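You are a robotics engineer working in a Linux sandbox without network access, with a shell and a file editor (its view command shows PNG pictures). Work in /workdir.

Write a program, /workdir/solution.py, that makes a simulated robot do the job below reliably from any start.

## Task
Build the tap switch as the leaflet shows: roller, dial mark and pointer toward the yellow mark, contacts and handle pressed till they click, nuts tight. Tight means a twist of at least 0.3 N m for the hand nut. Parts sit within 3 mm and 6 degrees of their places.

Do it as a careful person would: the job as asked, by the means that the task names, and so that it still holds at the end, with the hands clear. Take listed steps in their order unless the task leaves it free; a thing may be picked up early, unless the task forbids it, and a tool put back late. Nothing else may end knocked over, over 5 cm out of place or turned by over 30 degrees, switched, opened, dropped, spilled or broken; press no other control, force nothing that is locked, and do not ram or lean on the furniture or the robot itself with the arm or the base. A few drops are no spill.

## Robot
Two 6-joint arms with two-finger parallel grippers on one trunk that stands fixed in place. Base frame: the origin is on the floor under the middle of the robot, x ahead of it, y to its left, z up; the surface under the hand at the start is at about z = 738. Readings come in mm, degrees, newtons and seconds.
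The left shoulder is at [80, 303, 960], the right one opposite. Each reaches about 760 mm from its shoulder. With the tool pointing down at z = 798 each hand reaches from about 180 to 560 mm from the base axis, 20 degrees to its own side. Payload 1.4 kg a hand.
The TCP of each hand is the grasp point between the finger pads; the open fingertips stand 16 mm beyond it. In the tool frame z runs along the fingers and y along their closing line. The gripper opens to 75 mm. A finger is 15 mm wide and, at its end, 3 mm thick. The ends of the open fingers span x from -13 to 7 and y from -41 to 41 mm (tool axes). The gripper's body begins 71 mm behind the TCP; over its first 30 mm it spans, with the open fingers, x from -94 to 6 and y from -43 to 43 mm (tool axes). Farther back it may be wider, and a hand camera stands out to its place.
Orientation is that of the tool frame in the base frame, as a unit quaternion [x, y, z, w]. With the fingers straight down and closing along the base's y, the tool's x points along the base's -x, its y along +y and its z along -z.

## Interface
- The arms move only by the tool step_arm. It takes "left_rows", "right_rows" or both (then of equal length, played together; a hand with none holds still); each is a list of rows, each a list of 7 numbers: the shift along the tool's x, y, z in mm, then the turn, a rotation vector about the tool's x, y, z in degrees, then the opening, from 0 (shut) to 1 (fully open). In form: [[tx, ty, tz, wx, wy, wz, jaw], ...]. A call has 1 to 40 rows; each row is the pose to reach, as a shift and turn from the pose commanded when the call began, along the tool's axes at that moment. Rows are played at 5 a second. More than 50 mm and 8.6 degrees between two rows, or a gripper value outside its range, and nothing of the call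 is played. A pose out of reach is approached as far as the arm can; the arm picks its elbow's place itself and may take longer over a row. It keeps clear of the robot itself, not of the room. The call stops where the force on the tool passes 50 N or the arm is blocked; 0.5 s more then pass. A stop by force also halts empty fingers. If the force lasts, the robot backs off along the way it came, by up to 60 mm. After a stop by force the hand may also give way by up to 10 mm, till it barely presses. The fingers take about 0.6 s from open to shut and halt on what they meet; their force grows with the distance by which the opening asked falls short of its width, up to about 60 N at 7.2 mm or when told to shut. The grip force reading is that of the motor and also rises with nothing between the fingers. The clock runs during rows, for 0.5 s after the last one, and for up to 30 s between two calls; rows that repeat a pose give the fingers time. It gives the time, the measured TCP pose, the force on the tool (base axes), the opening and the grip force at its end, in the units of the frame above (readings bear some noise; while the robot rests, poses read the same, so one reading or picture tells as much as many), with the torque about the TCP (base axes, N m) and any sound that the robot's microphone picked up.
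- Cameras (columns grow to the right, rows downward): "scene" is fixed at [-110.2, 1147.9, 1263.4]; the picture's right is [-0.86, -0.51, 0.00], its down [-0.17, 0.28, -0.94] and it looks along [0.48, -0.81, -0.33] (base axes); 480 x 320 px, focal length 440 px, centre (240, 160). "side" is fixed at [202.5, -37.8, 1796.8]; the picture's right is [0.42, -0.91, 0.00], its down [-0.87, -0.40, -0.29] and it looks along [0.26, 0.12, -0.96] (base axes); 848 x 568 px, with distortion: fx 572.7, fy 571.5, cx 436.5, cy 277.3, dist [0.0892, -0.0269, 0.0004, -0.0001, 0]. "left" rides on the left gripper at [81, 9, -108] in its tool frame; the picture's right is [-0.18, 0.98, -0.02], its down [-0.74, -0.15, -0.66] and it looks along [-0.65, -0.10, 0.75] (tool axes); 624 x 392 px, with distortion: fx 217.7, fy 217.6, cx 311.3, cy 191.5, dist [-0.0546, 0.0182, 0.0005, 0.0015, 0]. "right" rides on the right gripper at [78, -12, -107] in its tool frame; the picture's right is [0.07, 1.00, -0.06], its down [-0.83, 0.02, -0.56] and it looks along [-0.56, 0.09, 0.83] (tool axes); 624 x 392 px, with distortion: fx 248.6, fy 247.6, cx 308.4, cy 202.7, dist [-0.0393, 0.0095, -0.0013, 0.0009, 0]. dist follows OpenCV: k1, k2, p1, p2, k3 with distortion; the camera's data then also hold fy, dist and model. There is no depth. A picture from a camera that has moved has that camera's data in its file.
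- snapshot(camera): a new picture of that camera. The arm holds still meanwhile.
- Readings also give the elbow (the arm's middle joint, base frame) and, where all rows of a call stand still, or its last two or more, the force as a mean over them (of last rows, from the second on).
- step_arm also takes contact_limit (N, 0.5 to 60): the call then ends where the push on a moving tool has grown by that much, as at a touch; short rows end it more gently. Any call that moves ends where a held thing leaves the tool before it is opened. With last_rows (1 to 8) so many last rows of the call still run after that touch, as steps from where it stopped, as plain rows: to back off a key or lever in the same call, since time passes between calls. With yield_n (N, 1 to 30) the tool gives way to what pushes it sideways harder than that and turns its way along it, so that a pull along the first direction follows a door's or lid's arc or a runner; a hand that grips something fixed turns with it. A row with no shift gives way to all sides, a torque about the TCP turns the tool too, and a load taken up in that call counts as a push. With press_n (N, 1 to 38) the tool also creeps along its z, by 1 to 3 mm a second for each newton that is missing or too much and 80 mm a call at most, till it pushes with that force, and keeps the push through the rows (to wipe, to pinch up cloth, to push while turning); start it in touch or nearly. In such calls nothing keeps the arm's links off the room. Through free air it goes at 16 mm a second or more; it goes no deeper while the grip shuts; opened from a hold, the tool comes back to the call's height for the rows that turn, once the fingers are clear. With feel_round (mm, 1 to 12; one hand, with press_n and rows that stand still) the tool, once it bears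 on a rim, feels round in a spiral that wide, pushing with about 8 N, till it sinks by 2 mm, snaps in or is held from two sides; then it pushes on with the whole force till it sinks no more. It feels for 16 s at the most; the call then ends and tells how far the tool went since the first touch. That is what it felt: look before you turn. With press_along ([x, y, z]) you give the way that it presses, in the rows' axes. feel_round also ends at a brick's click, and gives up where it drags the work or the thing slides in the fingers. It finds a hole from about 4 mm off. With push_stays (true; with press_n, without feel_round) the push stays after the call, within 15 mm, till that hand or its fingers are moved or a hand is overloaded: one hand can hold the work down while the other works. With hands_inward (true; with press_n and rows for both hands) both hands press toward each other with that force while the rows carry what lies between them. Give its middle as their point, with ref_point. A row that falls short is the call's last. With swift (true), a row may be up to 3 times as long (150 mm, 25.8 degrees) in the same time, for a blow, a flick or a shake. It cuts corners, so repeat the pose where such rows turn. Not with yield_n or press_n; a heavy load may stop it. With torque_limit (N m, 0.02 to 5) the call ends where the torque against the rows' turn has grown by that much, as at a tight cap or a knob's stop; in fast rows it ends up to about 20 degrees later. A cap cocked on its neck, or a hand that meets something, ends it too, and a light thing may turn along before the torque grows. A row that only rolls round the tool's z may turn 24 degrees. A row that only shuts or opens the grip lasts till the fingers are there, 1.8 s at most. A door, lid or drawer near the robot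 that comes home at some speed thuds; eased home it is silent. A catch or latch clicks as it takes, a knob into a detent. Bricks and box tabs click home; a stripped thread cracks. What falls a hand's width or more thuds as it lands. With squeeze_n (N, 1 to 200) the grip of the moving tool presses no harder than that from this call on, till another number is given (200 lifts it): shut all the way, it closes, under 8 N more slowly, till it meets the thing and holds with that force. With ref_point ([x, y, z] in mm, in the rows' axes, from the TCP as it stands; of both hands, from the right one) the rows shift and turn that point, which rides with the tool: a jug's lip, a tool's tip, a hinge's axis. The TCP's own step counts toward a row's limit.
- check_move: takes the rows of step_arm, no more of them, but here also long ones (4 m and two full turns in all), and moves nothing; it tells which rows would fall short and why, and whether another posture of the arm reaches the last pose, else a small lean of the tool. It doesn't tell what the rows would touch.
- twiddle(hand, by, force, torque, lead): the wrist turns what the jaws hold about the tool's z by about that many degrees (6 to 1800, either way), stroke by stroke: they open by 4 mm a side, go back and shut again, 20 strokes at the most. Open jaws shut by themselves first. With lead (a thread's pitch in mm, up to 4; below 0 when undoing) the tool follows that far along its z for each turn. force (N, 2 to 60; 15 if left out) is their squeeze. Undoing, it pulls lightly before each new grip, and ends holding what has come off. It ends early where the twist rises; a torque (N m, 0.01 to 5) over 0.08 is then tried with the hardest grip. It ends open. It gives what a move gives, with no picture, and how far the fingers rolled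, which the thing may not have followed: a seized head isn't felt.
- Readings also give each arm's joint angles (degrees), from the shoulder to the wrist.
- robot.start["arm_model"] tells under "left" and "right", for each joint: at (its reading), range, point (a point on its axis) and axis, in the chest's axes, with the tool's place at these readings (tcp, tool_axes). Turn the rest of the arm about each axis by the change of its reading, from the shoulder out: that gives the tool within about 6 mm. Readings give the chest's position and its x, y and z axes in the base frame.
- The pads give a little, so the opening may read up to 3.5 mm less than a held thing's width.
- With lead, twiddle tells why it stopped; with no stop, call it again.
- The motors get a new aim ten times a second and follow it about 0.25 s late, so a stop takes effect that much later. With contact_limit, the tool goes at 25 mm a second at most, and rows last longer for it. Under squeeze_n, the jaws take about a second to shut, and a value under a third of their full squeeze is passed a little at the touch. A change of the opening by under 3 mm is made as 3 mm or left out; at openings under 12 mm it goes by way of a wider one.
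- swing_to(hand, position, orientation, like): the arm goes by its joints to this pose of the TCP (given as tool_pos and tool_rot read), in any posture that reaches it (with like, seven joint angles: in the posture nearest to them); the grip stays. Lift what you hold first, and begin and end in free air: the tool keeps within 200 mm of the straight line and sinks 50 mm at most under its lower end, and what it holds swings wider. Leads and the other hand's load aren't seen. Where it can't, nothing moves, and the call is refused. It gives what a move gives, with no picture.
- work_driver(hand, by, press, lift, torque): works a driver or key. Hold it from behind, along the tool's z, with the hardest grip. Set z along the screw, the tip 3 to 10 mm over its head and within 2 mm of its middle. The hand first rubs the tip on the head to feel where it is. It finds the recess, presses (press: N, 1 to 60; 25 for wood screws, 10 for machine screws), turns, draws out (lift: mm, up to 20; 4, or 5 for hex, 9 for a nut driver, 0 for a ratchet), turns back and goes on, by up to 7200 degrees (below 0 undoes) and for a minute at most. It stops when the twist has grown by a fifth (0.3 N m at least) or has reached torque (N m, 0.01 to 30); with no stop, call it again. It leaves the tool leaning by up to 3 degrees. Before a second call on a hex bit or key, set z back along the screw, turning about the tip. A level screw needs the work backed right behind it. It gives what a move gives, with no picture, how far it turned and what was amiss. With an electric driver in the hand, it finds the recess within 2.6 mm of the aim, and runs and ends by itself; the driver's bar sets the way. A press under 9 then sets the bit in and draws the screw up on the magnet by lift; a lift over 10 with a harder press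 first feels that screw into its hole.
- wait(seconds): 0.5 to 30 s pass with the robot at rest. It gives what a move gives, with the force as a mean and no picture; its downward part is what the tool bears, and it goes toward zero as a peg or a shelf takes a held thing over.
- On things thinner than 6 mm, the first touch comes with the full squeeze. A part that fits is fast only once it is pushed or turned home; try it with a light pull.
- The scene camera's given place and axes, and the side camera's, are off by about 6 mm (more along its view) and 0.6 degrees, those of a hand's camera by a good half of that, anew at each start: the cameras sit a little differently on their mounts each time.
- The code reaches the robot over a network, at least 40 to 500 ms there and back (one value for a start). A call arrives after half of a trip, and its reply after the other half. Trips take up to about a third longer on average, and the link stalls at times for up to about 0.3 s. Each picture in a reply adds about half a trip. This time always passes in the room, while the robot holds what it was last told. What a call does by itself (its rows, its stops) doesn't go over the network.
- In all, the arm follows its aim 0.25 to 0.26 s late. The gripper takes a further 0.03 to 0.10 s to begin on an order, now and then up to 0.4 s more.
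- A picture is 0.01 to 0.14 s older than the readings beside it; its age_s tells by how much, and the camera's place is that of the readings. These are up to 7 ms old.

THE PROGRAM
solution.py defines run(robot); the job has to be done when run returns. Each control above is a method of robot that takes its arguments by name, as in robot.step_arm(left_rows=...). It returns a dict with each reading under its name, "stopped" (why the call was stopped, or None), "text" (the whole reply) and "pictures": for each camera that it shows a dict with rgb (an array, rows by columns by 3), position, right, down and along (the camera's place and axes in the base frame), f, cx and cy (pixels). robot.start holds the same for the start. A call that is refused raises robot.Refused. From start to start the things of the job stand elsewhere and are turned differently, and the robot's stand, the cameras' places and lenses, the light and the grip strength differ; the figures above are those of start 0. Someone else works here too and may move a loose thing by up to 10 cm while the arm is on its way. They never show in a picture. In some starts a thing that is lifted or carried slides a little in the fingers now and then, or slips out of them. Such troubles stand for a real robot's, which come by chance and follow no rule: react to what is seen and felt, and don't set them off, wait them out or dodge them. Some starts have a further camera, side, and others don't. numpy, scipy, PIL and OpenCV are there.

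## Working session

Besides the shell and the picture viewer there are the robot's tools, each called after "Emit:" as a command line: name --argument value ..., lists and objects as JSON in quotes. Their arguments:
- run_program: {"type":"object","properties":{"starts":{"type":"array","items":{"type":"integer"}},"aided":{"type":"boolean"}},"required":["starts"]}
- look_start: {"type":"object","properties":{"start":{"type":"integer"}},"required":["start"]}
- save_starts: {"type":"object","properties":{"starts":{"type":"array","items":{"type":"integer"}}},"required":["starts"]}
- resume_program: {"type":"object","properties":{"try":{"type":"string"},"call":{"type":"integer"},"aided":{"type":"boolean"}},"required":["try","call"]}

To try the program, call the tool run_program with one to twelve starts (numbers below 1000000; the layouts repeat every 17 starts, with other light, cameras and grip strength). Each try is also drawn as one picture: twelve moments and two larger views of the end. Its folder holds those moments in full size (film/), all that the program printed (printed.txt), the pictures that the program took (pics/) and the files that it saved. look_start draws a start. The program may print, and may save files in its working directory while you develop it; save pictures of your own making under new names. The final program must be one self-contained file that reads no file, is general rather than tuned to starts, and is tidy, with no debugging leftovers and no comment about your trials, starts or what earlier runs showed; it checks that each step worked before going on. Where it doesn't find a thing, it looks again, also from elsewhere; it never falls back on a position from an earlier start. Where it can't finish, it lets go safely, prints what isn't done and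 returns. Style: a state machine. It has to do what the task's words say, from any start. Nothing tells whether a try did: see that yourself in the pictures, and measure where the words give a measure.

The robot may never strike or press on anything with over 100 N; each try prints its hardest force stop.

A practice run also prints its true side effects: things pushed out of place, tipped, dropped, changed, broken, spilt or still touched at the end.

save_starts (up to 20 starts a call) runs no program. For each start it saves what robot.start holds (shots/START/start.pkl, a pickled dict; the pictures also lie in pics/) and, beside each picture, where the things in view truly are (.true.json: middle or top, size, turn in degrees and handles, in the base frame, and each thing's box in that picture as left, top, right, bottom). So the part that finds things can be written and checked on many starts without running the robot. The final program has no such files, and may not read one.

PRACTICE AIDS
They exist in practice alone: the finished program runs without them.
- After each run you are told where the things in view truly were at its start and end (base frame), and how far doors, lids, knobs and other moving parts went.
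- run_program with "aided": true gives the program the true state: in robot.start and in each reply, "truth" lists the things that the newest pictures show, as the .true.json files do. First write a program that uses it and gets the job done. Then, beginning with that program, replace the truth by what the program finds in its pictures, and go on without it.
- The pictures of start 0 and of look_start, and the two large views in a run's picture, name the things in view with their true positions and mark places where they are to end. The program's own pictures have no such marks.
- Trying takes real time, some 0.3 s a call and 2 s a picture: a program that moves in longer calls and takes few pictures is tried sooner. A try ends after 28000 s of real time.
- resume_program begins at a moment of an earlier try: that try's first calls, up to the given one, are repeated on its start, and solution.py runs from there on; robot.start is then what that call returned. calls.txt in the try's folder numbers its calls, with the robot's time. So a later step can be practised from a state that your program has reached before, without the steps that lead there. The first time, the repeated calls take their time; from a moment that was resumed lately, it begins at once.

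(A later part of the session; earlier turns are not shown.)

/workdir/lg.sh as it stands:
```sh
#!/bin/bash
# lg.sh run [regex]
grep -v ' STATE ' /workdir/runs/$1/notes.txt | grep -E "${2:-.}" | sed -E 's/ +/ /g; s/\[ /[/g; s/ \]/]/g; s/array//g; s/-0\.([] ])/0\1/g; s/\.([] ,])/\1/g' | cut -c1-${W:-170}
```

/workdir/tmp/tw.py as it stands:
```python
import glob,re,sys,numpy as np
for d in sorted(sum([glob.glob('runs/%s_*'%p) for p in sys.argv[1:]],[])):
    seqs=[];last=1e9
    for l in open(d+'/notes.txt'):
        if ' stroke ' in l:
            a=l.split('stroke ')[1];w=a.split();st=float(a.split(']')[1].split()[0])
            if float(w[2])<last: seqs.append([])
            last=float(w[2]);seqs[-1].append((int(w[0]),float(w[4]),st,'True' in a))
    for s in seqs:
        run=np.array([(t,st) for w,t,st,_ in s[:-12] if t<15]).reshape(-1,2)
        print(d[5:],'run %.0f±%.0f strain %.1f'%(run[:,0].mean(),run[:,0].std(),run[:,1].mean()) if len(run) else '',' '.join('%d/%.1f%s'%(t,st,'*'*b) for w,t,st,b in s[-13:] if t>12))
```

Emit:
run_program --starts '[34,35,42,38,27,20,26,28]' --aided true

```text
start 34: the program ran to its end; ended at 1274 s after 615 calls; force stops 0; side effects: none; picture: runs/026_start34/film.png
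truly, at the start (base frame, mm): tap switch base middle [348.0, 56.0, 788.0], turned -5.0 degrees; rotor middle [444.0, 317.0, 774.0], turned 35.0 degrees; spacer middle [474.0, 206.0, 762.0], turned 33.0 degrees; spacer middle [651.0, 394.0, 762.0], turned -96.0 degrees; dial plate middle [620.0, -209.0, 757.0], turned -87.0 degrees; fixed contact middle [512.0, 30.0, 746.0], turned -24.0 degrees; fixed contact middle [593.0, 98.0, 746.0], turned 93.0 degrees; fixed contact middle [496.0, 265.0, 746.0], turned 99.0 degrees; fixed contact middle [761.0, -179.0, 746.0], turned 177.0 degrees; fixed contact middle [378.0, 303.0, 746.0], turned -84.0 degrees; fixed contact middle [445.0, 252.0, 746.0], turned 118.0 degrees; hand nut middle [316.0, -211.0, 748.0], turned -130.0 degrees; hand nut middle [478.0, 472.0, 748.0], turned 45.0 degrees; pointer handle middle [410.0, -286.0, 751.0], turned -3.0 degrees
truly, at the end (base frame, mm): tap switch base middle [328.0, -41.0, 788.0], turned -2.0 degrees; rotor middle [327.0, -55.0, 803.0], turned -3.0 degrees; spacer middle [249.0, -39.0, 791.0], turned -3.0 degrees; spacer middle [408.0, -45.0, 791.0], turned 88.0 degrees; dial plate middle [329.0, -40.0, 819.0], turned -2.0 degrees; fixed contact middle [308.0, -74.0, 780.0], turned -91.0 degrees; fixed contact middle [367.0, -43.0, 780.0], turned -173.0 degrees; fixed contact middle [349.0, -8.0, 780.0], turned -163.0 degrees; fixed contact middle [346.0, -75.0, 780.0], turned -83.0 degrees; fixed contact middle [310.0, -7.0, 780.0], turned -123.0 degrees; fixed contact middle [290.0, -40.0, 780.0], turned 10.0 degrees; hand nut middle [249.0, -38.0, 833.0], turned -26.0 degrees; hand nut middle [294.0, -229.0, 748.0], turned 118.0 degrees; pointer handle middle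 [410.0, -286.0, 751.0], turned -3.0 degrees
PICK_UP: the fingers missed the hand nut
SEARCH: the left arm fell short of its aim
INSERT: the base is not where it was

start 35: the program ran to its end; ended at 1688 s after 734 calls; force stops 0; side effects: none; picture: runs/026_start35/film.png
truly, at the start (base frame, mm): tap switch base middle [540.0, -12.0, 793.0], turned -91.0 degrees; rotor middle [528.0, 187.0, 780.0], turned 167.0 degrees; spacer middle [382.0, 35.0, 769.0], turned -157.0 degrees; spacer middle [605.0, 271.0, 769.0], turned 79.0 degrees; dial plate middle [652.0, -269.0, 766.0], turned -84.0 degrees; fixed contact middle [613.0, 102.0, 755.0], turned 141.0 degrees; fixed contact middle [317.0, 227.0, 755.0], turned 0.0 degrees; fixed contact middle [431.0, 171.0, 755.0], turned -30.0 degrees; fixed contact middle [693.0, 97.0, 755.0], turned 146.0 degrees; fixed contact middle [547.0, 125.0, 755.0], turned -4.0 degrees; fixed contact middle [484.0, 240.0, 755.0], turned 3.0 degrees; hand nut middle [553.0, -248.0, 757.0], turned 156.0 degrees; hand nut middle [422.0, -99.0, 757.0], turned 15.0 degrees; pointer handle middle [381.0, -22.0, 760.0], turned -166.0 degrees
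truly, at the end (base frame, mm): tap switch base middle [351.0, -10.0, 793.0], turned -36.0 degrees; rotor middle [343.0, -20.0, 807.0], turned -36.0 degrees; spacer middle [292.0, 31.0, 795.0], turned 128.0 degrees; spacer middle [409.0, -51.0, 795.0], turned -69.0 degrees; dial plate middle [351.0, -9.0, 821.0], turned -36.0 degrees; fixed contact middle [347.0, -45.0, 786.0], turned -57.0 degrees; fixed contact middle [319.0, -24.0, 786.0], turned -16.0 degrees; fixed contact middle [354.0, 25.0, 786.0], turned 31.0 degrees; fixed contact middle [379.0, -30.0, 786.0], turned 106.0 degrees; fixed contact middle [322.0, 10.0, 786.0], turned 87.0 degrees; fixed contact middle [382.0, 5.0, 786.0], turned -125.0 degrees; hand nut middle [409.0, -52.0, 833.0], turned -163.0 degrees; hand nut middle [292.0, 32.0, 833.0], turned 158.0 degrees; pointer handle middle [352.0, -8.0, 839.0], turned -34.0 degrees
INSERT: the right hand lost its hold

start 42: the program ran to its end; ended at 1618 s after 741 calls; force stops 0; side effects: none; picture: runs/026_start42/film.png
truly, at the start (base frame, mm): tap switch base middle [551.0, 75.0, 782.0], turned -74.0 degrees; rotor middle [443.0, 299.0, 771.0], turned 127.0 degrees; spacer middle [351.0, 31.0, 760.0], turned 36.0 degrees; spacer middle [508.0, 510.0, 760.0], turned -125.0 degrees; dial plate middle [604.0, -147.0, 757.0], turned -104.0 degrees; fixed contact middle [455.0, 467.0, 746.0], turned 36.0 degrees; fixed contact middle [461.0, -69.0, 746.0], turned 106.0 degrees; fixed contact middle [385.0, 174.0, 746.0], turned -174.0 degrees; fixed contact middle [439.0, 376.0, 746.0], turned -55.0 degrees; fixed contact middle [383.0, -204.0, 746.0], turned 93.0 degrees; fixed contact middle [596.0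, 290.0, 746.0], turned 75.0 degrees; hand nut middle [466.0, 405.0, 748.0], turned 178.0 degrees; hand nut middle [511.0, 401.0, 748.0], turned -95.0 degrees; pointer handle middle [744.0, -101.0, 751.0], turned -152.0 degrees
truly, at the end (base frame, mm): tap switch base middle [326.0, -39.0, 782.0], turned 170.0 degrees; rotor middle [328.0, -27.0, 796.0], turned 171.0 degrees; spacer middle [257.0, -27.0, 785.0], turned -68.0 degrees; spacer middle [394.0, -52.0, 785.0], turned -59.0 degrees; dial plate middle [326.0, -40.0, 809.0], turned 169.0 degrees; fixed contact middle [347.0, -13.0, 776.0], turned -6.0 degrees; fixed contact middle [293.0, -33.0, 776.0], turned -86.0 degrees; fixed contact middle [337.0, -71.0, 776.0], turned 13.0 degrees; fixed contact middle [359.0, -45.0, 776.0], turned -5.0 degrees; fixed contact middle [304.0, -65.0, 776.0], turned 66.0 degrees; fixed contact middle [314.0, -7.0, 776.0], turned -11.0 degrees; hand nut middle [258.0, -27.0, 821.0], turned 77.0 degrees; hand nut middle [393.0, -52.0, 821.0], turned -31.0 degrees; pointer handle middle [284.0, 118.0, 751.0], turned -129.0 degrees
INSERT: the base is not where it was
INSERT: the left arm fell short of its aim
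PICK_UP: the fingers missed the handle
PICK_UP: the fingers missed the handle
PICK_UP: the fingers missed the handle
PICK_UP: the fingers missed the handle
PICK_UP: the fingers missed the handle
PICK_UP: the fingers missed the handle

start 38: the program ran to its end; ended at 1334 s after 593 calls; force stops 0; side effects: none; picture: runs/026_start38/film.png
truly, at the start (base frame, mm): tap switch base middle [394.0, 123.0, 788.0], turned -177.0 degrees; rotor middle [347.0, -30.0, 775.0], turned 84.0 degrees; spacer middle [331.0, 308.0, 764.0], turned 76.0 degrees; spacer middle [512.0, 289.0, 764.0], turned -120.0 degrees; dial plate middle [675.0, -143.0, 760.0], turned -84.0 degrees; fixed contact middle [439.0, 278.0, 749.0], turned 173.0 degrees; fixed contact middle [581.0, 174.0, 749.0], turned -136.0 degrees; fixed contact middle [635.0, 142.0, 749.0], turned 3.0 degrees; fixed contact middle [386.0, 470.0, 749.0], turned 163.0 degrees; fixed contact middle [510.0, -135.0, 749.0], turned 110.0 degrees; fixed contact middle [553.0, 373.0, 749.0], turned 52.0 degrees; hand nut middle [497.0, 363.0, 751.0], turned 36.0 degrees; hand nut middle [682.0, 497.0, 751.0], turned 148.0 degrees; pointer handle middle [565.0, 86.0, 754.0], turned 68.0 degrees
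truly, at the end (base frame, mm): tap switch base middle [295.0, 23.0, 788.0], turned -141.0 degrees; rotor middle [286.0, 33.0, 802.0], turned -140.0 degrees; spacer middle [352.0, 69.0, 791.0], turned 69.0 degrees; spacer middle [237.0, -24.0, 791.0], turned 177.0 degrees; dial plate middle [295.0, 23.0, 817.0], turned -141.0 degrees; fixed contact middle [300.0, -12.0, 781.0], turned 69.0 degrees; fixed contact middle [322.0, 46.0, 781.0], turned 43.0 degrees; fixed contact middle [261.0, 36.0, 781.0], turned -32.0 degrees; fixed contact middle [328.0, 11.0, 781.0], turned 71.0 degrees; fixed contact middle [267.0, 1.0, 781.0], turned 84.0 degrees; fixed contact middle [289.0, 59.0, 781.0], turned 167.0 degrees; hand nut middle [352.0, 70.0, 830.0], turned -5.0 degrees; hand nut middle [275.0, -263.0, 756.0], turned 150.0 degrees; pointer handle middle [565.0, 86.0, 754.0], turned 68.0 degrees
PICK_UP: the fingers missed the hand nut
PICK_UP: the fingers missed the hand nut
PICK_UP: the fingers missed the hand nut
PICK_UP: the fingers missed the hand nut
PICK_UP: the fingers missed the hand nut
PICK_UP: the fingers missed the hand nut
SEARCH: the right arm fell short of its aim

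start 27: the program ran to its end; ended at 1401 s after 633 calls; force stops 0; side effects: none; picture: runs/026_start27/film.png
truly, at the start (base frame, mm): tap switch base middle [652.0, -41.0, 793.0], turned -103.0 degrees; rotor middle [582.0, 204.0, 779.0], turned 9.0 degrees; spacer middle [444.0, -332.0, 767.0], turned -2.0 degrees; spacer middle [491.0, 209.0, 767.0], turned -126.0 degrees; dial plate middle [702.0, -303.0, 762.0], turned -77.0 degrees; fixed contact middle [490.0, -106.0, 751.0], turned -25.0 degrees; fixed contact middle [435.0, -180.0, 751.0], turned 19.0 degrees; fixed contact middle [616.0, 162.0, 751.0], turned 113.0 degrees; fixed contact middle [719.0, 131.0, 751.0], turned -155.0 degrees; fixed contact middle [396.0, -391.0, 751.0], turned -94.0 degrees; fixed contact middle [540.0, 28.0, 751.0], turned 173.0 degrees; hand nut middle [463.0, 95.0, 753.0], turned -34.0 degrees; hand nut middle [479.0, 257.0, 753.0], turned -141.0 degrees; pointer handle middle [567.0, -341.0, 756.0], turned 65.0 degrees
truly, at the end (base frame, mm): tap switch base middle [335.0, 2.0, 793.0], turned 148.0 degrees; rotor middle [342.0, 14.0, 808.0], turned 148.0 degrees; spacer middle [403.0, -39.0, 796.0], turned -17.0 degrees; spacer middle [267.0, 44.0, 796.0], turned 7.0 degrees; dial plate middle [335.0, 3.0, 824.0], turned 148.0 degrees; fixed contact middle [302.0, 23.0, 785.0], turned 59.0 degrees; fixed contact middle [300.0, -16.0, 785.0], turned -68.0 degrees; fixed contact middle [369.0, 20.0, 785.0], turned -8.0 degrees; fixed contact middle [367.0, -18.0, 785.0], turned -37.0 degrees; fixed contact middle [333.0, -37.0, 785.0], turned -58.0 degrees; fixed contact middle [336.0, 41.0, 785.0], turned 115.0 degrees; hand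 nut middle [267.0, 44.0, 838.0], turned -74.0 degrees; hand nut middle [402.0, -40.0, 847.0], turned 129.0 degrees; pointer handle middle [592.0, -306.0, 756.0], turned 60.0 degrees
SET_DOWN: the right hand lost its hold
TOW: the right hand lost its hold
SET_DOWN: the left hand lost its hold
INSERT: the right hand lost its hold
TIGHTEN: the fingers missed the hand nut
TIGHTEN: the fingers missed the hand nut
TIGHTEN: the fingers missed the hand nut
PICK_UP: the fingers missed the handle
PICK_UP: the fingers missed the handle

start 20: the program ran to its end; ended at 902 s after 410 calls; force stops 1, the hardest at 74 N; side effects: none; picture: runs/026_start20/film.png
truly, at the start (base frame, mm): tap switch base middle [576.0, 246.0, 776.0], turned -92.0 degrees; rotor middle [482.0, 408.0, 764.0], turned 97.0 degrees; spacer middle [614.0, 382.0, 752.0], turned -177.0 degrees; spacer middle [499.0, -73.0, 752.0], turned 135.0 degrees; dial plate middle [687.0, -111.0, 749.0], turned -87.0 degrees; fixed contact middle [568.0, -187.0, 738.0], turned 70.0 degrees; fixed contact middle [469.0, 359.0, 738.0], turned 55.0 degrees; fixed contact middle [655.0, 420.0, 738.0], turned -37.0 degrees; fixed contact middle [610.0, -66.0, 738.0], turned 10.0 degrees; fixed contact middle [531.0, 397.0, 738.0], turned -85.0 degrees; fixed contact middle [504.0, -200.0, 738.0], turned -55.0 degrees; hand nut middle [520.0, 443.0, 740.0], turned 66.0 degrees; hand nut middle [395.0, 407.0, 740.0], turned 166.0 degrees; pointer handle middle [380.0, 72.0, 743.0], turned 56.0 degrees
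truly, at the end (base frame, mm): tap switch base middle [287.0, 89.0, 776.0], turned 176.0 degrees; rotor middle [482.0, 408.0, 764.0], turned 97.0 degrees; spacer middle [614.0, 382.0, 752.0], turned -177.0 degrees; spacer middle [499.0, -73.0, 752.0], turned 135.0 degrees; dial plate middle [687.0, -111.0, 749.0], turned -87.0 degrees; fixed contact middle [568.0, -187.0, 738.0], turned 70.0 degrees; fixed contact middle [469.0, 359.0, 738.0], turned 55.0 degrees; fixed contact middle [655.0, 420.0, 738.0], turned -37.0 degrees; fixed contact middle [610.0, -66.0, 738.0], turned 10.0 degrees; fixed contact middle [306.0, 118.0, 769.0], turned 95.0 degrees; fixed contact middle [271.0, 120.0, 769.0], turned 97.0 degrees; hand nut middle [520.0, 443.0, 740.0], turned 66.0 degrees; hand nut middle [395.0, 407.0, 740.0], turned 166.0 degrees; pointer handle middle [350.0, -152.0, 743.0], turned 164.0 degrees
PRESS: the left arm fell short of its aim
PRESS: the left arm fell short of its aim

start 26: the program ran to its end; ended at 1211 s after 538 calls; force stops 0; side effects: none; picture: runs/026_start26/film.png
truly, at the start (base frame, mm): tap switch base middle [506.0, -113.0, 776.0], turned -71.0 degrees; rotor middle [586.0, 245.0, 764.0], turned -88.0 degrees; spacer middle [556.0, 120.0, 753.0], turned -117.0 degrees; spacer middle [352.0, -152.0, 753.0], turned 92.0 degrees; dial plate middle [569.0, -343.0, 750.0], turned -102.0 degrees; fixed contact middle [338.0, 77.0, 739.0], turned -83.0 degrees; fixed contact middle [400.0, 43.0, 739.0], turned 133.0 degrees; fixed contact middle [478.0, 116.0, 739.0], turned -24.0 degrees; fixed contact middle [482.0, -393.0, 739.0], turned -163.0 degrees; fixed contact middle [439.0, 256.0, 739.0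], turned 111.0 degrees; fixed contact middle [572.0, 171.0, 739.0], turned -138.0 degrees; hand nut middle [314.0, -45.0, 741.0], turned 59.0 degrees; hand nut middle [406.0, -356.0, 741.0], turned 64.0 degrees; pointer handle middle [621.0, -117.0, 744.0], turned 164.0 degrees
truly, at the end (base frame, mm): tap switch base middle [347.0, 8.0, 776.0], turned -24.0 degrees; rotor middle [342.0, -4.0, 790.0], turned -25.0 degrees; spacer middle [413.0, -20.0, 779.0], turned 8.0 degrees; spacer middle [281.0, 37.0, 779.0], turned 99.0 degrees; dial plate middle [348.0, 7.0, 804.0], turned -24.0 degrees; fixed contact middle [319.0, -13.0, 770.0], turned -17.0 degrees; fixed contact middle [315.0, 22.0, 770.0], turned 28.0 degrees; fixed contact middle [375.0, 28.0, 770.0], turned 41.0 degrees; fixed contact middle [351.0, -27.0, 770.0], turned -14.0 degrees; fixed contact middle [343.0, 42.0, 770.0], turned 36.0 degrees; fixed contact middle [379.0, -6.0, 770.0], turned 3.0 degrees; hand nut middle [281.0, 36.0, 817.0], turned 55.0 degrees; hand nut middle [413.0, -21.0, 817.0], turned 177.0 degrees; pointer handle middle [348.0, 9.0, 823.0], turned -24.0 degrees

start 28: the program ran to its end; ended at 1546 s after 716 calls; force stops 0; side effects: none; picture: runs/026_start28/film.png
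truly, at the start (base frame, mm): tap switch base middle [404.0, -116.0, 781.0], turned -4.0 degrees; rotor middle [563.0, 29.0, 768.0], turned -110.0 degrees; spacer middle [407.0, 170.0, 756.0], turned 95.0 degrees; spacer middle [590.0, 115.0, 756.0], turned 161.0 degrees; dial plate middle [640.0, -328.0, 750.0], turned -89.0 degrees; fixed contact middle [384.0, -291.0, 740.0], turned 42.0 degrees; fixed contact middle [535.0, 202.0, 740.0], turned -23.0 degrees; fixed contact middle [390.0, 221.0, 740.0], turned -168.0 degrees; fixed contact middle [584.0, -107.0, 740.0], turned -17.0 degrees; fixed contact middle [380.0, -395.0, 740.0], turned 48.0 degrees; fixed contact middle [625.0, -28.0, 740.0], turned -151.0 degrees; hand nut middle [408.0, 99.0, 742.0], turned -44.0 degrees; hand nut middle [561.0, 76.0, 742.0], turned -157.0 degrees; pointer handle middle [526.0, -286.0, 745.0], turned 25.0 degrees
truly, at the end (base frame, mm): tap switch base middle [288.0, -8.0, 781.0], turned -88.0 degrees; rotor middle [275.0, -9.0, 797.0], turned -89.0 degrees; spacer middle [286.0, 71.0, 784.0], turned 88.0 degrees; spacer middle [291.0, -87.0, 784.0], turned -40.0 degrees; dial plate middle [288.0, -8.0, 812.0], turned -88.0 degrees; fixed contact middle [290.0, -47.0, 774.0], turned 85.0 degrees; fixed contact middle [287.0, 30.0, 774.0], turned -84.0 degrees; fixed contact middle [254.0, 10.0, 774.0], turned -8.0 degrees; fixed contact middle [321.0, 12.0, 774.0], turned 14.0 degrees; fixed contact middle [322.0, -26.0, 774.0], turned 58.0 degrees; fixed contact middle [256.0, -29.0, 774.0], turned -73.0 degrees; hand nut middle [286.0, 71.0, 826.0], turned 133.0 degrees; hand nut middle [291.0, -87.0, 834.0], turned -19.0 degrees; pointer handle middle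 [290.0, -8.0, 833.0], turned -88.0 degrees
INSERT: the base is not where it was
TIGHTEN: the fingers missed the hand nut
TIGHTEN: the fingers missed the hand nut
TIGHTEN: the fingers missed the hand nut
PICK_UP: the fingers missed the handle
PICK_UP: the fingers missed the handle
PICK_UP: the fingers missed the handle
PICK_UP: the fingers missed the handle
PICK_UP: the fingers missed the handle
INSERT: the right arm fell short of its aim
Not done: a hand nut is in its place, but not fast.
```

```bash
cd /workdir && echo == 28; W=150 ./lg.sh 026_start28 | grep -v 'stroke\|lower' | awk '$1>470' | head -70
```

```text
== 28
 [0.4 0.8 0.4]
 [-0.3 0.5 -0.8]
 [401.7 -54.2 773.8]]
471 1046s set [0 1 -1.7 0.3 -0.3 0.5] [462.5 142.3 732.6] [0.1 1.1 -1.7 0.3 -0.3 0.5]
491 1103s base [778.7 -233.7] 14.9 [791.4 -245.1 769.4] [9.5 8] [True True]
491 1103s base [778.7 -233.7] 22.1 [776 -246.2 759.3] [3 2.6] [True True]
491 1103s base [778.7 -233.7] 0.0 [778.7 -233.7 761.9] [14 16.1] [False False]
491 1103s base [778.7 -233.7] 0.0 [778.7 -233.7 761.9] [0 0.4] [False False]
523 1159s base [764.9 -178.3] 30.3 [765.7 -210.2 781.3] [1.3 11.1] [True True]
523 1159s base [764.9 -178.3] 29.6 [764.6 -187.8 780.2] [5.6 0.8] [True True]
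523 1159s base [764.9 -178.3] 26.2 [766.2 -204.2 781.1] [4 11.8] [True True]
523 1159s base [764.9 -178.3] 12.8 [780.7 -197.8 769.6] [5.6 7.1] [True True]
523 1159s base [300.8 29.5] 86.3 [299.5 -12.2 760] [31.4 2.4] [True True]
540 1209s calibrated 20 5 106.5 732.7 [300 -10.8 -88.3] [-6.1 4.2 2.2 0.3 -0.4 -0.1 0 1 -0.8 -4 -1.3 -2.9 0.7 0 -1.3 0.1 -0.1 0] [6.1 -4.2 -0.9 0.1 -0
542 1215s left hand nut Move 0.2 77.7 100.0 [460.6 142 732.6] [0 -0.5 0 0 0 -4.1] [ov75]
543 1217s down [-0.4 0.6 0.2 0 -0.1 0.2]
544 1219s gripped 29.2 29.8 [-0.7 0.1 -1.9 0 -0.1 0.2]
546 1224s in hand 60.9 64.1 69.7 [-1.5 -0.1 1.3 0 -1.6 0] 29.2 [ov76]
546 1224s base 85.6 39.4 [-0.1 -1.1 -1.2 -0.1 0 0] [ov77]
549 1229s probed -0.1
553 1234s tried 0 [0.5 0.4 7.6 0.1 -0.2 0.3]
556 1237s seated hand nut 65.9 100.0 [0.2 -0.1 1.7 0.2 0 -0.1] [ov78]
559 1250s base 83.9 41.4 [0.3 0 -1.2 0 0 0.2] [ov79]
560 1253s hold 1.2 [[-0.8 -0.4 0.4]
 [-0.6 0.7 -0.4]
 [-0.1 -0.6 -0.8]
 [347.5 75.3 773.9]]
563 1261s holding [-1.5 0.8 2.8 0.2 0.3 0.1]
564 1263s held [-1.5 0.8 2.8 0.2 0.3 0.1]
566 1269s PRINT TIGHTEN: the fingers missed the hand nut
570 1274s base 84.4 41.6 [0 -0.4 -1.5 -0.1 0 0] [ov80]
571 1277s hold 1.2 [[-0.8 -0.4 0.4]
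 [-0.6 0.7 -0.4]
 [-0.1 -0.6 -0.8]
 [347.5 75.3 773.9]]
574 1285s holding [-0.4 0.4 2.7 0.3 0.2 0]
575 1287s held [-0.4 0.4 2.7 0.3 0.2 0]
577 1293s PRINT TIGHTEN: the fingers missed the hand nut
581 1298s base 85.6 41.9 [0 0.1 -1.3 0 -0.1 0.1] [ov81]
582 1301s hold 1.2 [[-0.8 -0.4 0.4]
 [-0.6 0.7 -0.4]
 [-0.1 -0.6 -0.8]
 [347.5 75.3 773.9]]
585 1309s holding [-0.8 0.8 2.7 0.3 0.4 0.2]
586 1311s held [-0.8 0.8 2.7 0.3 0.4 0.2]
588 1317s PRINT TIGHTEN: the fingers missed the hand nut
592 1324s right handle Move 0.3 86.6 100.0 [537.4 -292.9 732.9] [-2.5 -1.5 0 0 0 -0.3] [ov82]
593 1326s down [5.6 16.3 18.8 7 -0.4 -1.6]
596 1330s gripped 0.0 23.4 [6.3 13.5 16.7 4.8 -0.9 -0.1]
596 1330s PRINT PICK_UP: the fingers missed the handle
602 1340s handle [(1.03, ([555, -286, 733]), 1.0)]
604 1344s right handle Move 0.3 84.3 100.0 [553.3 -285.7 732.7] [-1.7 0.1 0 0 0 0.1] [ov83]
605 1347s down [7.1 16 19.2 7.1 -0.5 -1.4]
608 1351s gripped 0.0 23.4 [8.5 16.5 17.4 4.3 -1.4 0.1]
608 1351s PRINT PICK_UP: the fingers missed the handle
614 1360s handle [(1.08, ([571, -276, 733]), 1.0)]
616 1364s right handle Move 0.3 82.7 100.0 [569.6 -276.6 732.7] [-1.2 -1.1 0 0 0 -0.1] [ov84]
617 1366s down [5.8 15.1 19.1 6.8 -0.2 -1.4]
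620 1370s gripped 0.0 23.4 [7 13.8 17.4 4.7 -0.9 -0.4]
620 1370s PRINT PICK_UP: the fingers missed the handle
626 1379s handle [(1.02, ([591, -265, 733]), 1.0), (0.34, ([357, -100, 733]), 1.0)]
628 1383s right handle Move 0.6 85.1 100.0 [589.7 -266.4 732.7] [-1.2 -0.9 0 0 0 -0.2] [ov85]
629 1385s down [5.6 13.6 19.2 7.1 -0.3 -1.4]
632 1390s gripped 0.0 23.4 [6.4 14.5 18 5 -1 -0.1]
632 1390s PRINT PICK_UP: the fingers missed the handle
638 1398s handle [(0.97, ([611, -262, 733]), 1.0), (0.14, ([244, 217, 733]), 1.0)]
640 1403s right handle Move 2.6 88.0 100.0 [610 -261.5 732.7] [-0.6 0.6 0 0 0 0.1] [ov86]
641 1405s down [7.2 13.5 18.9 7.2 -0.6 -1.6]
644 1411s gripped 0.0 63.9 [-2.5 13.7 1.5 4.8 0.9 -0.3]
644 1411s PRINT PICK_UP: the fingers missed the handle
```

```bash
cd /workdir && python3 tmp/tw.py 026; for r in runs/026*; do echo $r; W=130 ./lg.sh ${r#runs/} ' holding| held'; done
```

```text
026_start26 run 3±1 strain 0.4 22/1.7 37/1.5 44/1.8 40/2.4 54/2.8 57/2.9 70/2.5
026_start26 run 6±2 strain 0.7 22/1.9 33/1.7 40/2.0 42/2.4 43/2.6 65/3.0
026_start27 run 1±2 strain 0.7 36/2.6 49/3.4 53/3.8 58/4.6 74/5.1
026_start28 run 4±3 strain 0.4 36/2.5 41/3.3 41/3.3 50/3.7 36/3.0 30/2.8 58/3.6 34/2.9 47/3.7 46/3.0 51/3.6
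026_start34 run 3±2 strain 0.1 25/3.0 51/4.0 37/3.3 35/3.0 33/3.2 29/2.9 36/2.6 37/3.2 27/2.8 36/3.0 34/3.1
026_start35 run 4±2 strain 1.1 29/3.0 43/3.5 53/4.1 60/4.5
026_start35 run 2±0 strain 0.3 32/3.6 53/4.9 70/5.6
026_start38 run 3±2 strain 0.4 33/3.1 46/3.9 51/4.0 53/4.1 37/3.2 51/4.0 43/3.4 41/3.5 42/3.1 47/3.5 49/3.3
026_start42 run 3±3 strain 0.3 23/1.9 30/2.5 20/2.0 44/1.9 27/1.6 38/1.8 24/1.7 19/1.8 20/2.1 27/2.0 23/2.3
026_start42 run 3±2 strain 0.6 22/2.2 23/2.5 37/2.5 32/3.2 39/3.9 38/3.7 30/3.1 29/2.8 33/2.9 46/3.5 43/3.9
runs/026_start20
runs/026_start26
403 808s holding [-1 0.2 1.5 -0.3 0.5 0.1]
449 960s held [-1 0.2 1.5 -0.3 0.5 0.1]
474 1018s holding [-1 -0.7 2.4 -1.4 -0.6 -0.8]
519 1168s held [-1 -0.7 2.4 -1.4 -0.6 -0.8]
runs/026_start27
503 1052s holding [0.6 -0.8 1 -0.4 0 0]
553 1228s held [0.6 -0.8 1 -0.4 0 0]
581 1298s holding [-0.9 -1.3 2.9 -1 -1.6 -0.4]
582 1299s held [-0.9 -1.3 2.9 -1 -1.6 -0.4]
592 1322s holding [-1.3 -0.5 2.9 -0.9 -1.2 -0.4]
593 1323s held [-1.3 -0.5 2.9 -0.9 -1.2 -0.4]
603 1345s holding [-0.9 -0.7 2.8 -1.1 -1.4 -0.6]
604 1346s held [-0.9 -0.7 2.8 -1.1 -1.4 -0.6]
runs/026_start28
392 821s holding [2.2 -0.7 2.7 -0.4 0 -0.1]
448 1003s held [2.2 -0.7 2.7 -0.4 0 -0.1]
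563 1261s holding [-1.5 0.8 2.8 0.2 0.3 0.1]
564 1263s held [-1.5 0.8 2.8 0.2 0.3 0.1]
574 1285s holding [-0.4 0.4 2.7 0.3 0.2 0]
575 1287s held [-0.4 0.4 2.7 0.3 0.2 0]
585 1309s holding [-0.8 0.8 2.7 0.3 0.4 0.2]
586 1311s held [-0.8 0.8 2.7 0.3 0.4 0.2]
runs/026_start34
461 914s holding [-0.1 2.3 2.5 0.6 0.5 0.2]
517 1090s held [-0.1 2.3 2.5 0.6 0.5 0.2]
runs/026_start35
570 1210s holding [1.1 -0.7 2.5 -0.4 -0.2 0.1]
623 1395s held [1.1 -0.7 2.5 -0.4 -0.2 0.1]
662 1467s holding [0.8 0.2 4.4 -2 -1.2 -0.7]
714 1651s held [0.8 0.2 4.4 -2 -1.2 -0.7]
runs/026_start38
440 958s holding [0.9 -0.1 1.2 0.5 -0.5 0.1]
488 1111s held [0.9 -0.1 1.2 0.5 -0.5 0.1]
runs/026_start42
426 846s holding [-0.2 1 2.2 0.6 0 -0.3]
481 1018s held [-0.2 1 2.2 0.6 0 -0.3]
574 1231s holding [0.8 -1.5 2.5 -1 -1.4 -0.6]
626 1394s held [0.8 -1.5 2.5 -1 -1.4 -0.6]
```

```bash
cd /workdir && awk '($1>=388 && $1<=396) || ($1>=446 && $1<=456) || ($1>=557 && $1<=568) || ($1>=589 && $1<=597)' runs/026_start28/texts.txt | cut -c1-260; python3 - <<'E'
import cv2,numpy as np
ims=[cv2.resize(cv2.imread(f'/workdir/runs/026_start28/ov/{n}.jpg'),None,fx=.6,fy=.6) for n in (72,73,79,82)]
cv2.imwrite('/workdir/tmp/a.png',np.vstack([np.hstack(ims[:2]),np.hstack(ims[2:])]))
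E
W=150 ./lg.sh 026_start28 | grep -v 'stroke\|lower' | awk '$1>380 && $1<471'
```

```text
389 812.7 step_arm {'left_rows': 5} [275.3, 83.9, 838.8] 44.2 [0.1, 0.5, 1.2]   {}
390 818.0 step_arm {'right_rows': 23} [390.5, -47.7, 798.1] 0.0 [0.9, 0.0, 0.7]   {}
391 819.8 step_arm {'right_rows': 5} [392.0, -47.5, 777.9] 0.0 [1.1, -1.5, 3.7]   {}
392 821.3 step_arm {'right_rows': 4} [392.1, -49.2, 775.8] 0.0 [1.4, -0.3, 11.1]   {}
393 822.6 step_arm {'left_rows': 2, 'squeeze_n': 200} [275.8, 83.7, 838.0] 28.9 [0.8, -0.7, 1.3]   {}
394 829.3 step_arm {'left_rows': 30, 'torque_limit': 0.4} [283.1, 83.5, 838.2] 28.9 [-1.6, 1.2, -0.3]   {}
395 830.6 step_arm {'left_rows': 2} [283.3, 83.6, 838.2] 43.9 [0.3, -0.5, -0.6]   {}
396 837.3 step_arm {'left_rows': 30} [276.0, 83.4, 837.6] 43.9 [-0.9, 0.2, 0.3]   {}
446 1000.2 step_arm {'left_rows': 1} [291.5, 81.2, 841.1] 28.9 [1.7, 0.2, -0.6]   {}
447 1001.5 step_arm {'left_rows': 2} [290.8, 81.8, 841.3] 43.9 [-0.5, 0.3, -0.5]   {}
448 1002.8 step_arm {'left_rows': 3} [291.3, 81.7, 870.8] 43.9 [0.9, -0.3, -0.9]   {}
449 1004.5 step_arm {'right_rows': 5} [402.8, -37.1, 834.2] 0.0 [-0.5, 0.4, -0.7]   {}
450 1009.0 step_arm {'right_rows': 19} [238.6, -470.8, 947.3] 0.0 [1.3, -0.4, -0.2]   {}
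451 1012.7 step_arm {'left_rows': 13} [560.8, 83.3, 809.6] 54.7 [-1.0, 0.0, 0.2]   {}
453 1015.2 step_arm {'left_rows': 7} [561.9, 83.0, 750.7] 43.9 [0.5, 0.1, 2.0]   {}
454 1016.1 step_arm {'left_rows': 1} [561.0, 82.3, 748.6] 43.9 [-5.7, 3.2, 1.0]   {}
455 1017.9 step_arm {'left_rows': 2, 'squeeze_n': 35} [560.1, 82.3, 747.5] 29.6 [-1.1, 0.4, -0.5]   {}
456 1020.8 step_arm {'left_rows': 11} [444.7, 149.1, 776.1] 29.6 [1.6, -1.1, -0.8]   {}
557 1242.4 step_arm {'left_rows': 22} [236.6, 465.3, 962.0] 44.2 [1.0, 0.5, 0.2]   {}
558 1249.7 step_arm {'right_rows': 33} [301.2, -77.4, 909.4] 44.9 [-0.3, -0.6, -0.8]   {}
560 1252.6 step_arm {'right_rows': 9} [301.9, -74.1, 876.3] 44.9 [-0.1, -0.1, -0.6]   {}
561 1257.7 step_arm {'left_rows': 22} [336.1, 80.3, 795.2] 0.0 [-0.2, 0.6, 0.5]   {}
562 1259.4 step_arm {'left_rows': 5} [337.0, 79.3, 775.3] 0.0 [-0.6, 0.7, 1.7]   {}
563 1260.9 step_arm {'left_rows': 4} [336.8, 80.4, 774.3] 0.0 [0.6, 1.6, 12.9]   {}
564 1262.6 step_arm {'right_rows': 2, 'squeeze_n': 200} [301.8, -74.4, 874.5] 0.0 [1.0, -0.1, 0.2]   {}
565 1264.2 step_arm {'left_rows': 4} [337.1, 79.0, 795.6] 0.0 [1.2, 0.3, -1.0]   {}
566 1269.1 step_arm {'left_rows': 21} [236.0, 465.4, 960.3] 0.0 [-0.6, -0.7, -0.6]   {}
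567 1270.4 step_arm {'right_rows': 2} [301.9, -74.5, 874.4] 13.9 [-0.1, -0.5, 0.8]   {}
568 1271.9 step_arm {'right_rows': 4} [313.1, -70.7, 940.0] 13.9 [0.2, 0.9, 0.1]   {}
589 1318.4 step_arm {'right_rows': 2} [302.3, -74.2, 875.1] 13.9 [-0.4, -0.1, 0.7]   {}
590 1319.9 step_arm {'right_rows': 4} [311.1, -72.1, 939.6] 13.9 [-0.2, 1.2, -0.3]   {}
591 1323.7 step_arm {'right_rows': 15} [533.9, -276.0, 826.0] 74.8 [-2.6, -1.1, -0.5]   {}
593 1326.1 step_arm {'right_rows': 7} [532.6, -269.7, 774.7] 37.7 [-0.9, 0.5, 3.0]   {}
594 1327.0 step_arm {'right_rows': 1} [533.2, -269.6, 773.9] 37.7 [-1.5, 0.3, 6.0]   {}
595 1327.9 step_arm {'right_rows': 1} [533.0, -271.2, 773.6] 37.7 [-3.6, 0.6, 7.3]   {}
596 1330.0 step_arm {'right_rows': 2, 'squeeze_n': 35} [533.3, -272.6, 772.6] 0.0 [-1.1, -0.3, 8.6]   {}
597 1331.3 step_arm {'right_rows': 2} [536.6, -271.6, 773.2] 13.9 [-1.3, 0.3, 6.7]   {}
383 805s tried 0 [0.6 0.5 7.8 0 0.1 -0.1]
386 808s seated hand nut 78.4 100.0 [0 0.3 1.9 0 -0.2 0.2] [ov67]
388 811s base 88.2 35.1 [-0.6 0 -1.3 0.3 0.2 0] [ov68]
389 813s hold 1.2 [[-0.9 0.2 0.4]
392 821s holding [2.2 -0.7 2.7 -0.4 0 -0.1]
448 1003s held [2.2 -0.7 2.7 -0.4 0 -0.1]
452 1013s left hand nut Move 1.4 65.8 100.0 [573 71.9 732.9] [-1.6 -0.3 0 0 0 0.4] [ov69]
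453 1015s down [1 0.9 2.2 0 -0.2 0.4]
455 1018s gripped 29.6 29.8 [-0.8 0.2 -1.1 0.1 0.1 -0.2]
457 1021s in hand 68.7 72.0 74.6 [-0.9 0 0 0 0.3 0.1] 29.6 [ov70]
458 1023s set [1 1.4 0 0 -0.1 0.3] [460 140 732.6] [1 1.4 0 0 -0.1 0.3]
462 1029s left hand nut Move 0.2 80.7 100.0 [462.5 142.3 732.6] [1.4 0.9 0 0 0 -1.5] [ov71]
463 1031s down [0.1 0.3 0.5 -0.1 0 0.3]
464 1033s gripped 28.9 29.8 [-0.5 1.3 -1.7 0.1 -0.2 0.3]
466 1037s in hand 62.4 70.8 71.4 [-0.8 -0.1 1.7 -0.1 -1.4 0] 28.9 [ov72]
466 1037s base 4.9 37.4 [4.4 0.8 0.1 -0.1 0 -1.2] [ov73]
466 1037s PRINT INSERT: the base is not where it was
470 1044s in hand 70.3 65.4 70.5 [-0.8 -0.1 0.5 0 -1.2 0] 28.9 [ov74]
```

View /workdir/tmp/a.png

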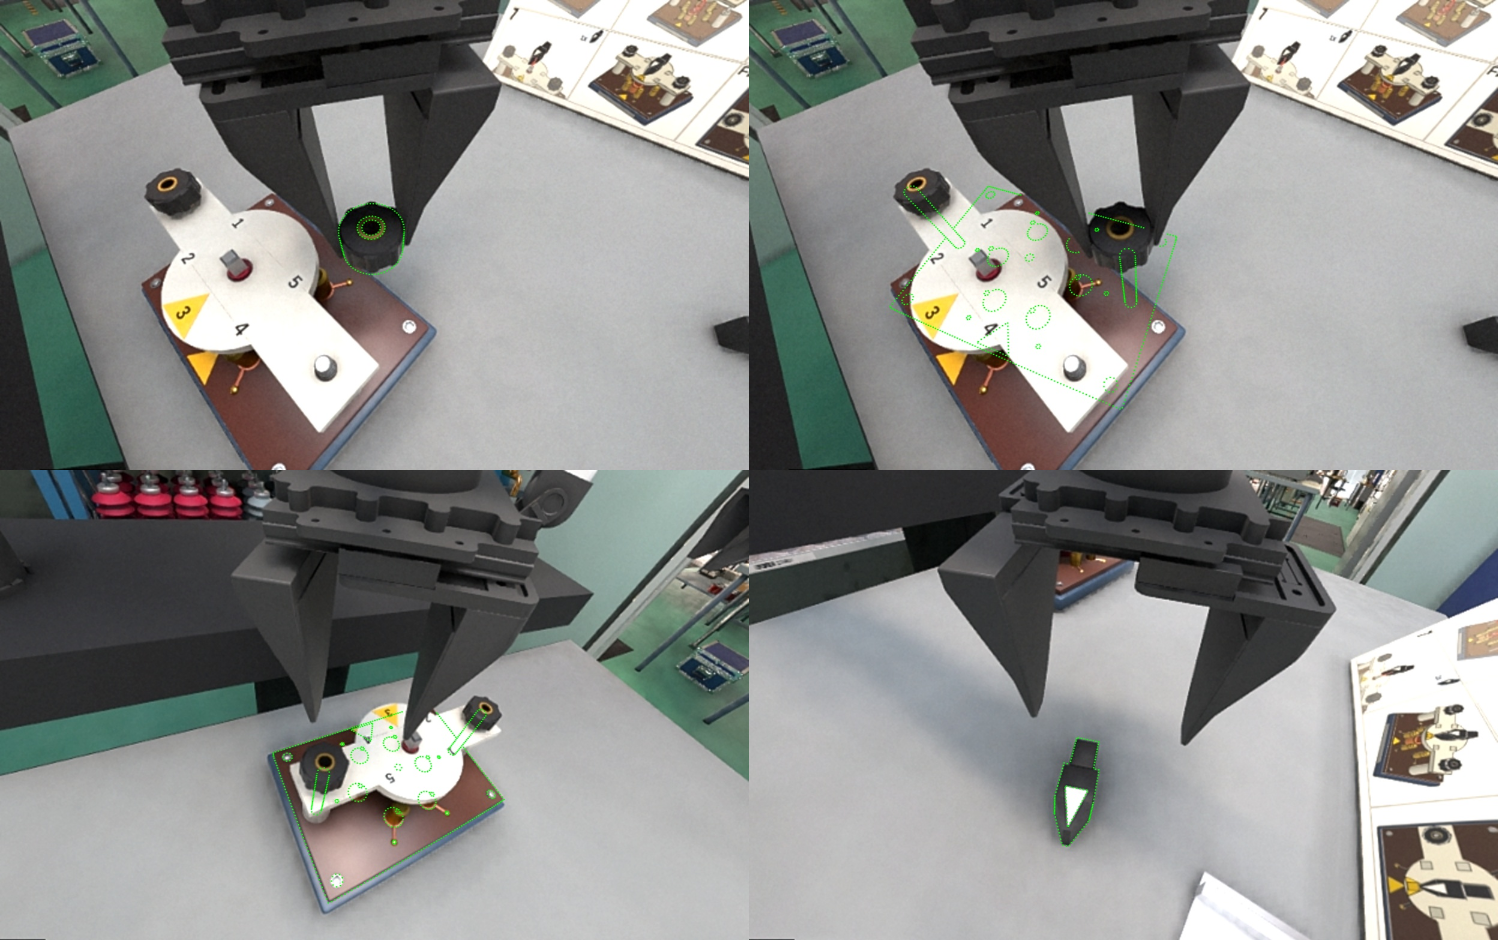

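```bash
cd /workdir && for r in 26 35 28 27 38 42 34; do echo -n "$r stops at: "; grep ' stroke ' runs/026_start$r/notes.txt | grep True | awk '{printf "%s ",$1}'; echo; done; echo == 20; W=140 ./lg.sh 026_start20 | grep -v 'stroke\|lower\|in hand\| down \| set \|gripped' | awk '$1>50' | head -90
```

```text
26 stops at: 
35 stops at: 616 708 
28 stops at: 434 
27 stops at: 545 
38 stops at: 474 
42 stops at: 464 612 
34 stops at: 503 
== 20
75 164s refresh handle 73.5 100.0 [-1.2 -25.4 0 0 0 -2.1]
75 164s refresh contact 66.8 100.0 [28.4 8.5 0 0 0 -179.7]
75 164s refresh contact 47.9 100.0 [3.3 -0.4 0 0 0 1.4]
75 164s refresh contact 61.2 100.0 [-18.6 20.7 0 0 0 -176.8]
75 164s rotor [(0.8, ([461, 411, 732]), 1.0), (0.4, ([446, 369, 732]), 1.0), (0.4, ([482, 395, 741]), 0.0)]
75 164s hand nut [(0.97, ([386, 410, 732]), 1.0), (0.92, ([515, 451, 732]), 1.0), (0.37, ([794, 2, 732]), 1.0), (0.33, ([785, 66, 732]), 1.0
75 164s contact [(1.18, ([455, 354, 739]), -0.0)]
78 180s right handle Move 1.3 90.1 100.0 [393.6 65.9 732.5] [13.3 -6 0 0 0 0.3] [ov1]
80 182s right handle Move 1.3 90.8 100.0 [393 65.8 732.5] [-0.5 -0.2 0 -0.1 0 0.1] [ov2]
90 208s base 85.5 38.2 [-0.8 0.4 -1.7 -0.2 -0.1 0] [ov4]
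94 216s towed [-5.4 7.3 -13.6 1.8 0.8 -0.2] 6.8
95 218s towed [-8.2 8.9 -11.1 2.4 1.7 0.7] 6.8 [465 123.5] -127.8
115 270s base [473.1 143.5] 82.4 [469.8 127.4 764.6] [52.5 5.5] [True True]
115 270s calibrated 8 8 96.7 731.5 [463.4 134 -133.3] [13.3 3.1 -3 -0.5 -0.4 0 0 1 -0.4 3.8 1.9 -4 1.4 -0.1 -2.4 0 -0.2 0] [-13.3 -3.1 4.7 -
115 270s refresh contact 95.6 100.0 [-25.6 -3 0 0 0 177.4]
115 270s refresh contact 81.8 100.0 [-9.1 -17.8 0 0 0 178.8]
115 270s refresh contact 88.7 100.0 [8.9 -1.6 0 0 0 -3.9]
118 283s base 88.0 88.8 [-0.6 0.3 0.2 0 0.1 0.1] [ov5]
122 293s towed [-2.8 5 -10.4 0.9 0.6 0] 7.2
123 294s towed [-2.6 3.9 -9.5 1.1 0.8 0.1] 7.2 [325 0] -136.0
144 351s base [334.6 11] 88.4 [325.3 1.5 760.6] [44.3 2.7] [True True]
144 351s calibrated 8 8 96.7 732.6 [325.7 1.4 -137.2] [13.2 2.3 -2.7 -0.5 -0.4 0 0 0.9 -0.4 3.8 1.9 -4 1.3 -0.1 -2.5 0 -0.2 0] [-13.2 -2.3 4
147 364s left contact Move 1.6 87.6 100.0 [528.6 411.5 739.1] [-2.4 -3.9 0 0 0 1.3] [ov6]
156 385s left contact Move 0.1 84.3 100.0 [260.6 140.9 732.6] [1.7 1.5 0 0 0 -6.2] [ov8]
160 394s base 89.4 63.6 [-0.5 -1.1 -0.8 0.2 0.1 0.2] [ov10]
164 399s tried 0 [0.3 -0.2 1 -0.2 0.1 0]
166 404s pressed 16 [315.8 33.3 784.9] 
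167 407s pressed 28 [315.6 32.6 783.4] snap
172 419s right contact Move 2.6 92.3 100.0 [499.3 -182.5 739.1] [-3.9 6.1 0 0 0 2.1] [ov11]
182 447s left contact Move 1.6 86.8 100.0 [441.7 -142.9 739.2] [5.6 -1.4 0 0 0 -0.6] [ov13]
191 471s left contact Move 0.1 84.3 100.0 [260.2 141.2 732.6] [1.9 1.5 0 0 0 4.3] [ov15]
195 480s base 86.2 54.2 [0 -0.7 -0.4 0.1 0 -0.2] [ov17]
199 485s tried 0 [0.5 0.3 1.2 -0.2 -0.2 0]
201 489s pressed 16 [292.8 11.7 785.4] 
202 492s pressed 28 [292.7 11.5 785.3] 
203 494s PRINT PRESS: the left arm fell short of its aim
213 510s left contact Move 0.1 84.0 100.0 [260.5 141 732.6] [0.2 0.2 0 0 0 6.9] [ov19]
217 518s base 87.5 67.1 [-1.8 -2.3 -0.4 0.2 -0.1 -0.2] [ov21]
221 524s tried 0 [-0.2 0.3 0.9 0 -0.1 0.1]
223 528s pressed 16 [288.8 9.8 785.3] 
224 529s PRINT PRESS: the left arm fell short of its aim
234 544s left contact Move 0.1 42.4 100.0 [278.2 111.6 732.6] [7.2 -14 0 0 0 -2.2] [ov23]
238 551s contact [(0.68, ([262, 106, 733]), 1.0), (0.61, ([263, 107, 733]), 1.0), (0.57, ([285, 131, 739]), 0.0)]
238 551s contact [(0.68, ([262, 106, 733]), 1.0), (0.61, ([263, 107, 733]), 1.0), (0.57, ([285, 131, 739]), 0.0)]
240 556s contact [(0.66, ([275, 115, 733]), 1.0), (0.61, ([275, 116, 733]), 1.0), (0.6, ([278, 104, 739]), 0.0)]
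240 556s contact [(0.66, ([275, 115, 733]), 1.0), (0.61, ([275, 116, 733]), 1.0), (0.6, ([278, 104, 739]), 0.0)]
265 599s contact [(0.87, ([276, 122, 733]), 1.0), (0.55, ([305, 146, 739]), 0.0), (0.53, ([317, 150, 739]), -0.0)]
268 609s left contact Move 0.1 39.2 100.0 [279.4 128.3 732.6] [3.2 6 0 0 0 0.3] [ov24]
272 616s contact [(0.61, ([318, 137, 739]), 0.0), (0.52, ([293, 146, 733]), 1.0), (0.5, ([273, 132, 739]), 0.0)]
272 616s contact [(0.61, ([318, 137, 739]), 0.0), (0.52, ([293, 146, 733]), 1.0), (0.5, ([273, 132, 739]), 0.0)]
274 622s contact [(0.85, ([463, 409, 733]), 1.0), (0.47, ([291, 143, 733]), 1.0), (0.46, ([802, 31, 739]), 0.0)]
274 622s contact [(0.85, ([463, 409, 733]), 1.0), (0.47, ([291, 143, 733]), 1.0), (0.46, ([802, 31, 739]), 0.0)]
299 665s refresh contact 85.7 100.0 [8.4 21.6 0 0 0 177.4]
299 665s contact [(0.54, ([205, 162, 739]), 0.0), (0.54, ([215, 163, 739]), 0.0), (0.49, ([205, 80, 739]), -0.0)]
299 665s contact [(0.54, ([205, 162, 739]), 0.0), (0.54, ([215, 163, 739]), 0.0), (0.49, ([205, 80, 739]), -0.0)]
304 680s refresh contact 73.1 100.0 [-5.8 -25.3 0 0 -0.1 -177.2]
304 680s contact [(0.78, ([283, 92, 739]), -0.0), (0.77, ([283, 92, 739]), 0.0), (0.66, ([277, 107, 733]), 1.0)]
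306 690s left contact Move 1.6 43.1 100.0 [294.1 70.9 739.2] [10.6 -20.9 0 0 0 1.3] [ov25]
310 700s contact [(0.6, ([804, 29, 739]), 0.0), (0.55, ([313, 102, 739]), 0.0), (0.54, ([271, 103, 739]), 0.0)]
310 700s contact [(0.6, ([804, 29, 739]), 0.0), (0.55, ([313, 102, 739]), 0.0), (0.54, ([271, 103, 739]), 0.0)]
312 707s contact [(0.66, ([310, 114, 733]), 1.0), (0.65, ([808, 26, 739]), 0.0), (0.56, ([310, 115, 733]), 1.0)]
312 707s contact [(0.66, ([310, 114, 733]), 1.0), (0.65, ([808, 26, 739]), 0.0), (0.56, ([310, 115, 733]), 1.0)]
337 752s contact [(0.49, ([307, 143, 739]), 0.0), (0.45, ([253, 102, 756]), -1.0), (0.43, ([239, 163, 739]), 0.0)]
337 752s contact [(0.49, ([307, 143, 739]), 0.0), (0.45, ([253, 102, 756]), -1.0), (0.43, ([239, 163, 739]), 0.0)]
342 767s contact [(0.61, ([259, 95, 739]), 0.0), (0.58, ([302, 91, 739]), 0.0), (0.53, ([330, 99, 739]), 0.0)]
342 767s contact [(0.61, ([259, 95, 739]), 0.0), (0.58, ([302, 91, 739]), 0.0), (0.53, ([330, 99, 739]), 0.0)]
344 773s contact [(0.77, ([268, 117, 733]), 1.0), (0.67, ([273, 113, 733]), 1.0), (0.54, ([285, 129, 739]), 0.0)]
346 777s left contact Move 0.0 51.1 100.0 [281 111 732.6] [12.9 -5.7 0 0 0 -0.5] [ov26]
348 780s left contact Move 0.0 42.5 100.0 [282.6 114.6 732.6] [1.6 3.7 0 0 0 0.4] [ov27]
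352 788s contact [(0.57, ([307, 117, 739]), -0.0), (0.5, ([218, 164, 739]), 0.0), (0.49, ([271, 111, 733]), 1.0)]
352 788s contact [(0.57, ([307, 117, 739]), -0.0), (0.5, ([218, 164, 739]), 0.0), (0.49, ([271, 111, 733]), 1.0)]
354 793s contact [(0.51, ([203, 125, 739]), 0.0), (0.49, ([270, 96, 739]), 0.0), (0.47, ([313, 94, 739]), 0.0)]
354 793s contact [(0.51, ([203, 125, 739]), 0.0), (0.49, ([270, 96, 739]), 0.0), (0.47, ([313, 94, 739]), 0.0)]
379 838s refresh contact 84.0 100.0 [18.7 -13.6 0 -0.3 0.2 -179.8]
379 838s contact [(0.48, ([277, 90, 739]), 0.0), (0.48, ([215, 25, 739]), 0.0), (0.44, ([307, 143, 739]), 0.0)]
379 838s contact [(0.48, ([277, 90, 739]), 0.0), (0.48, ([215, 25, 739]), 0.0), (0.44, ([307, 143, 739]), 0.0)]
383 850s contact [(0.72, ([349, 96, 739]), -0.0), (0.63, ([461, 350, 733]), 1.0), (0.51, ([201, 50, 739]), 0.0)]
383 850s contact [(0.72, ([349, 96, 739]), -0.0), (0.63, ([461, 350, 733]), 1.0), (0.51, ([201, 50, 739]), 0.0)]
385 856s contact [(0.64, ([461, 350, 733]), 1.0), (0.58, ([311, 135, 733]), 1.0), (0.51, ([201, 48, 739]), 0.0)]
385 856s contact [(0.64, ([461, 350, 733]), 1.0), (0.58, ([311, 135, 733]), 1.0), (0.51, ([201, 48, 739]), 0.0)]
410 901s refresh contact 87.2 100.0 [-18.1 14.3 0.1 0.3 -0.3 179.6]
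410 901s contact [(0.63, ([203, 24, 739]), 0.0), (0.56, ([812, 25, 739]), 0.0), (0.46, ([203, 40, 733]), 1.0)]
410 901s contact [(0.63, ([203, 24, 739]), 0.0), (0.56, ([812, 25, 739]), 0.0), (0.46, ([203, 40, 733]), 1.0)]
410 901s cpu 98.2 MB 192
```

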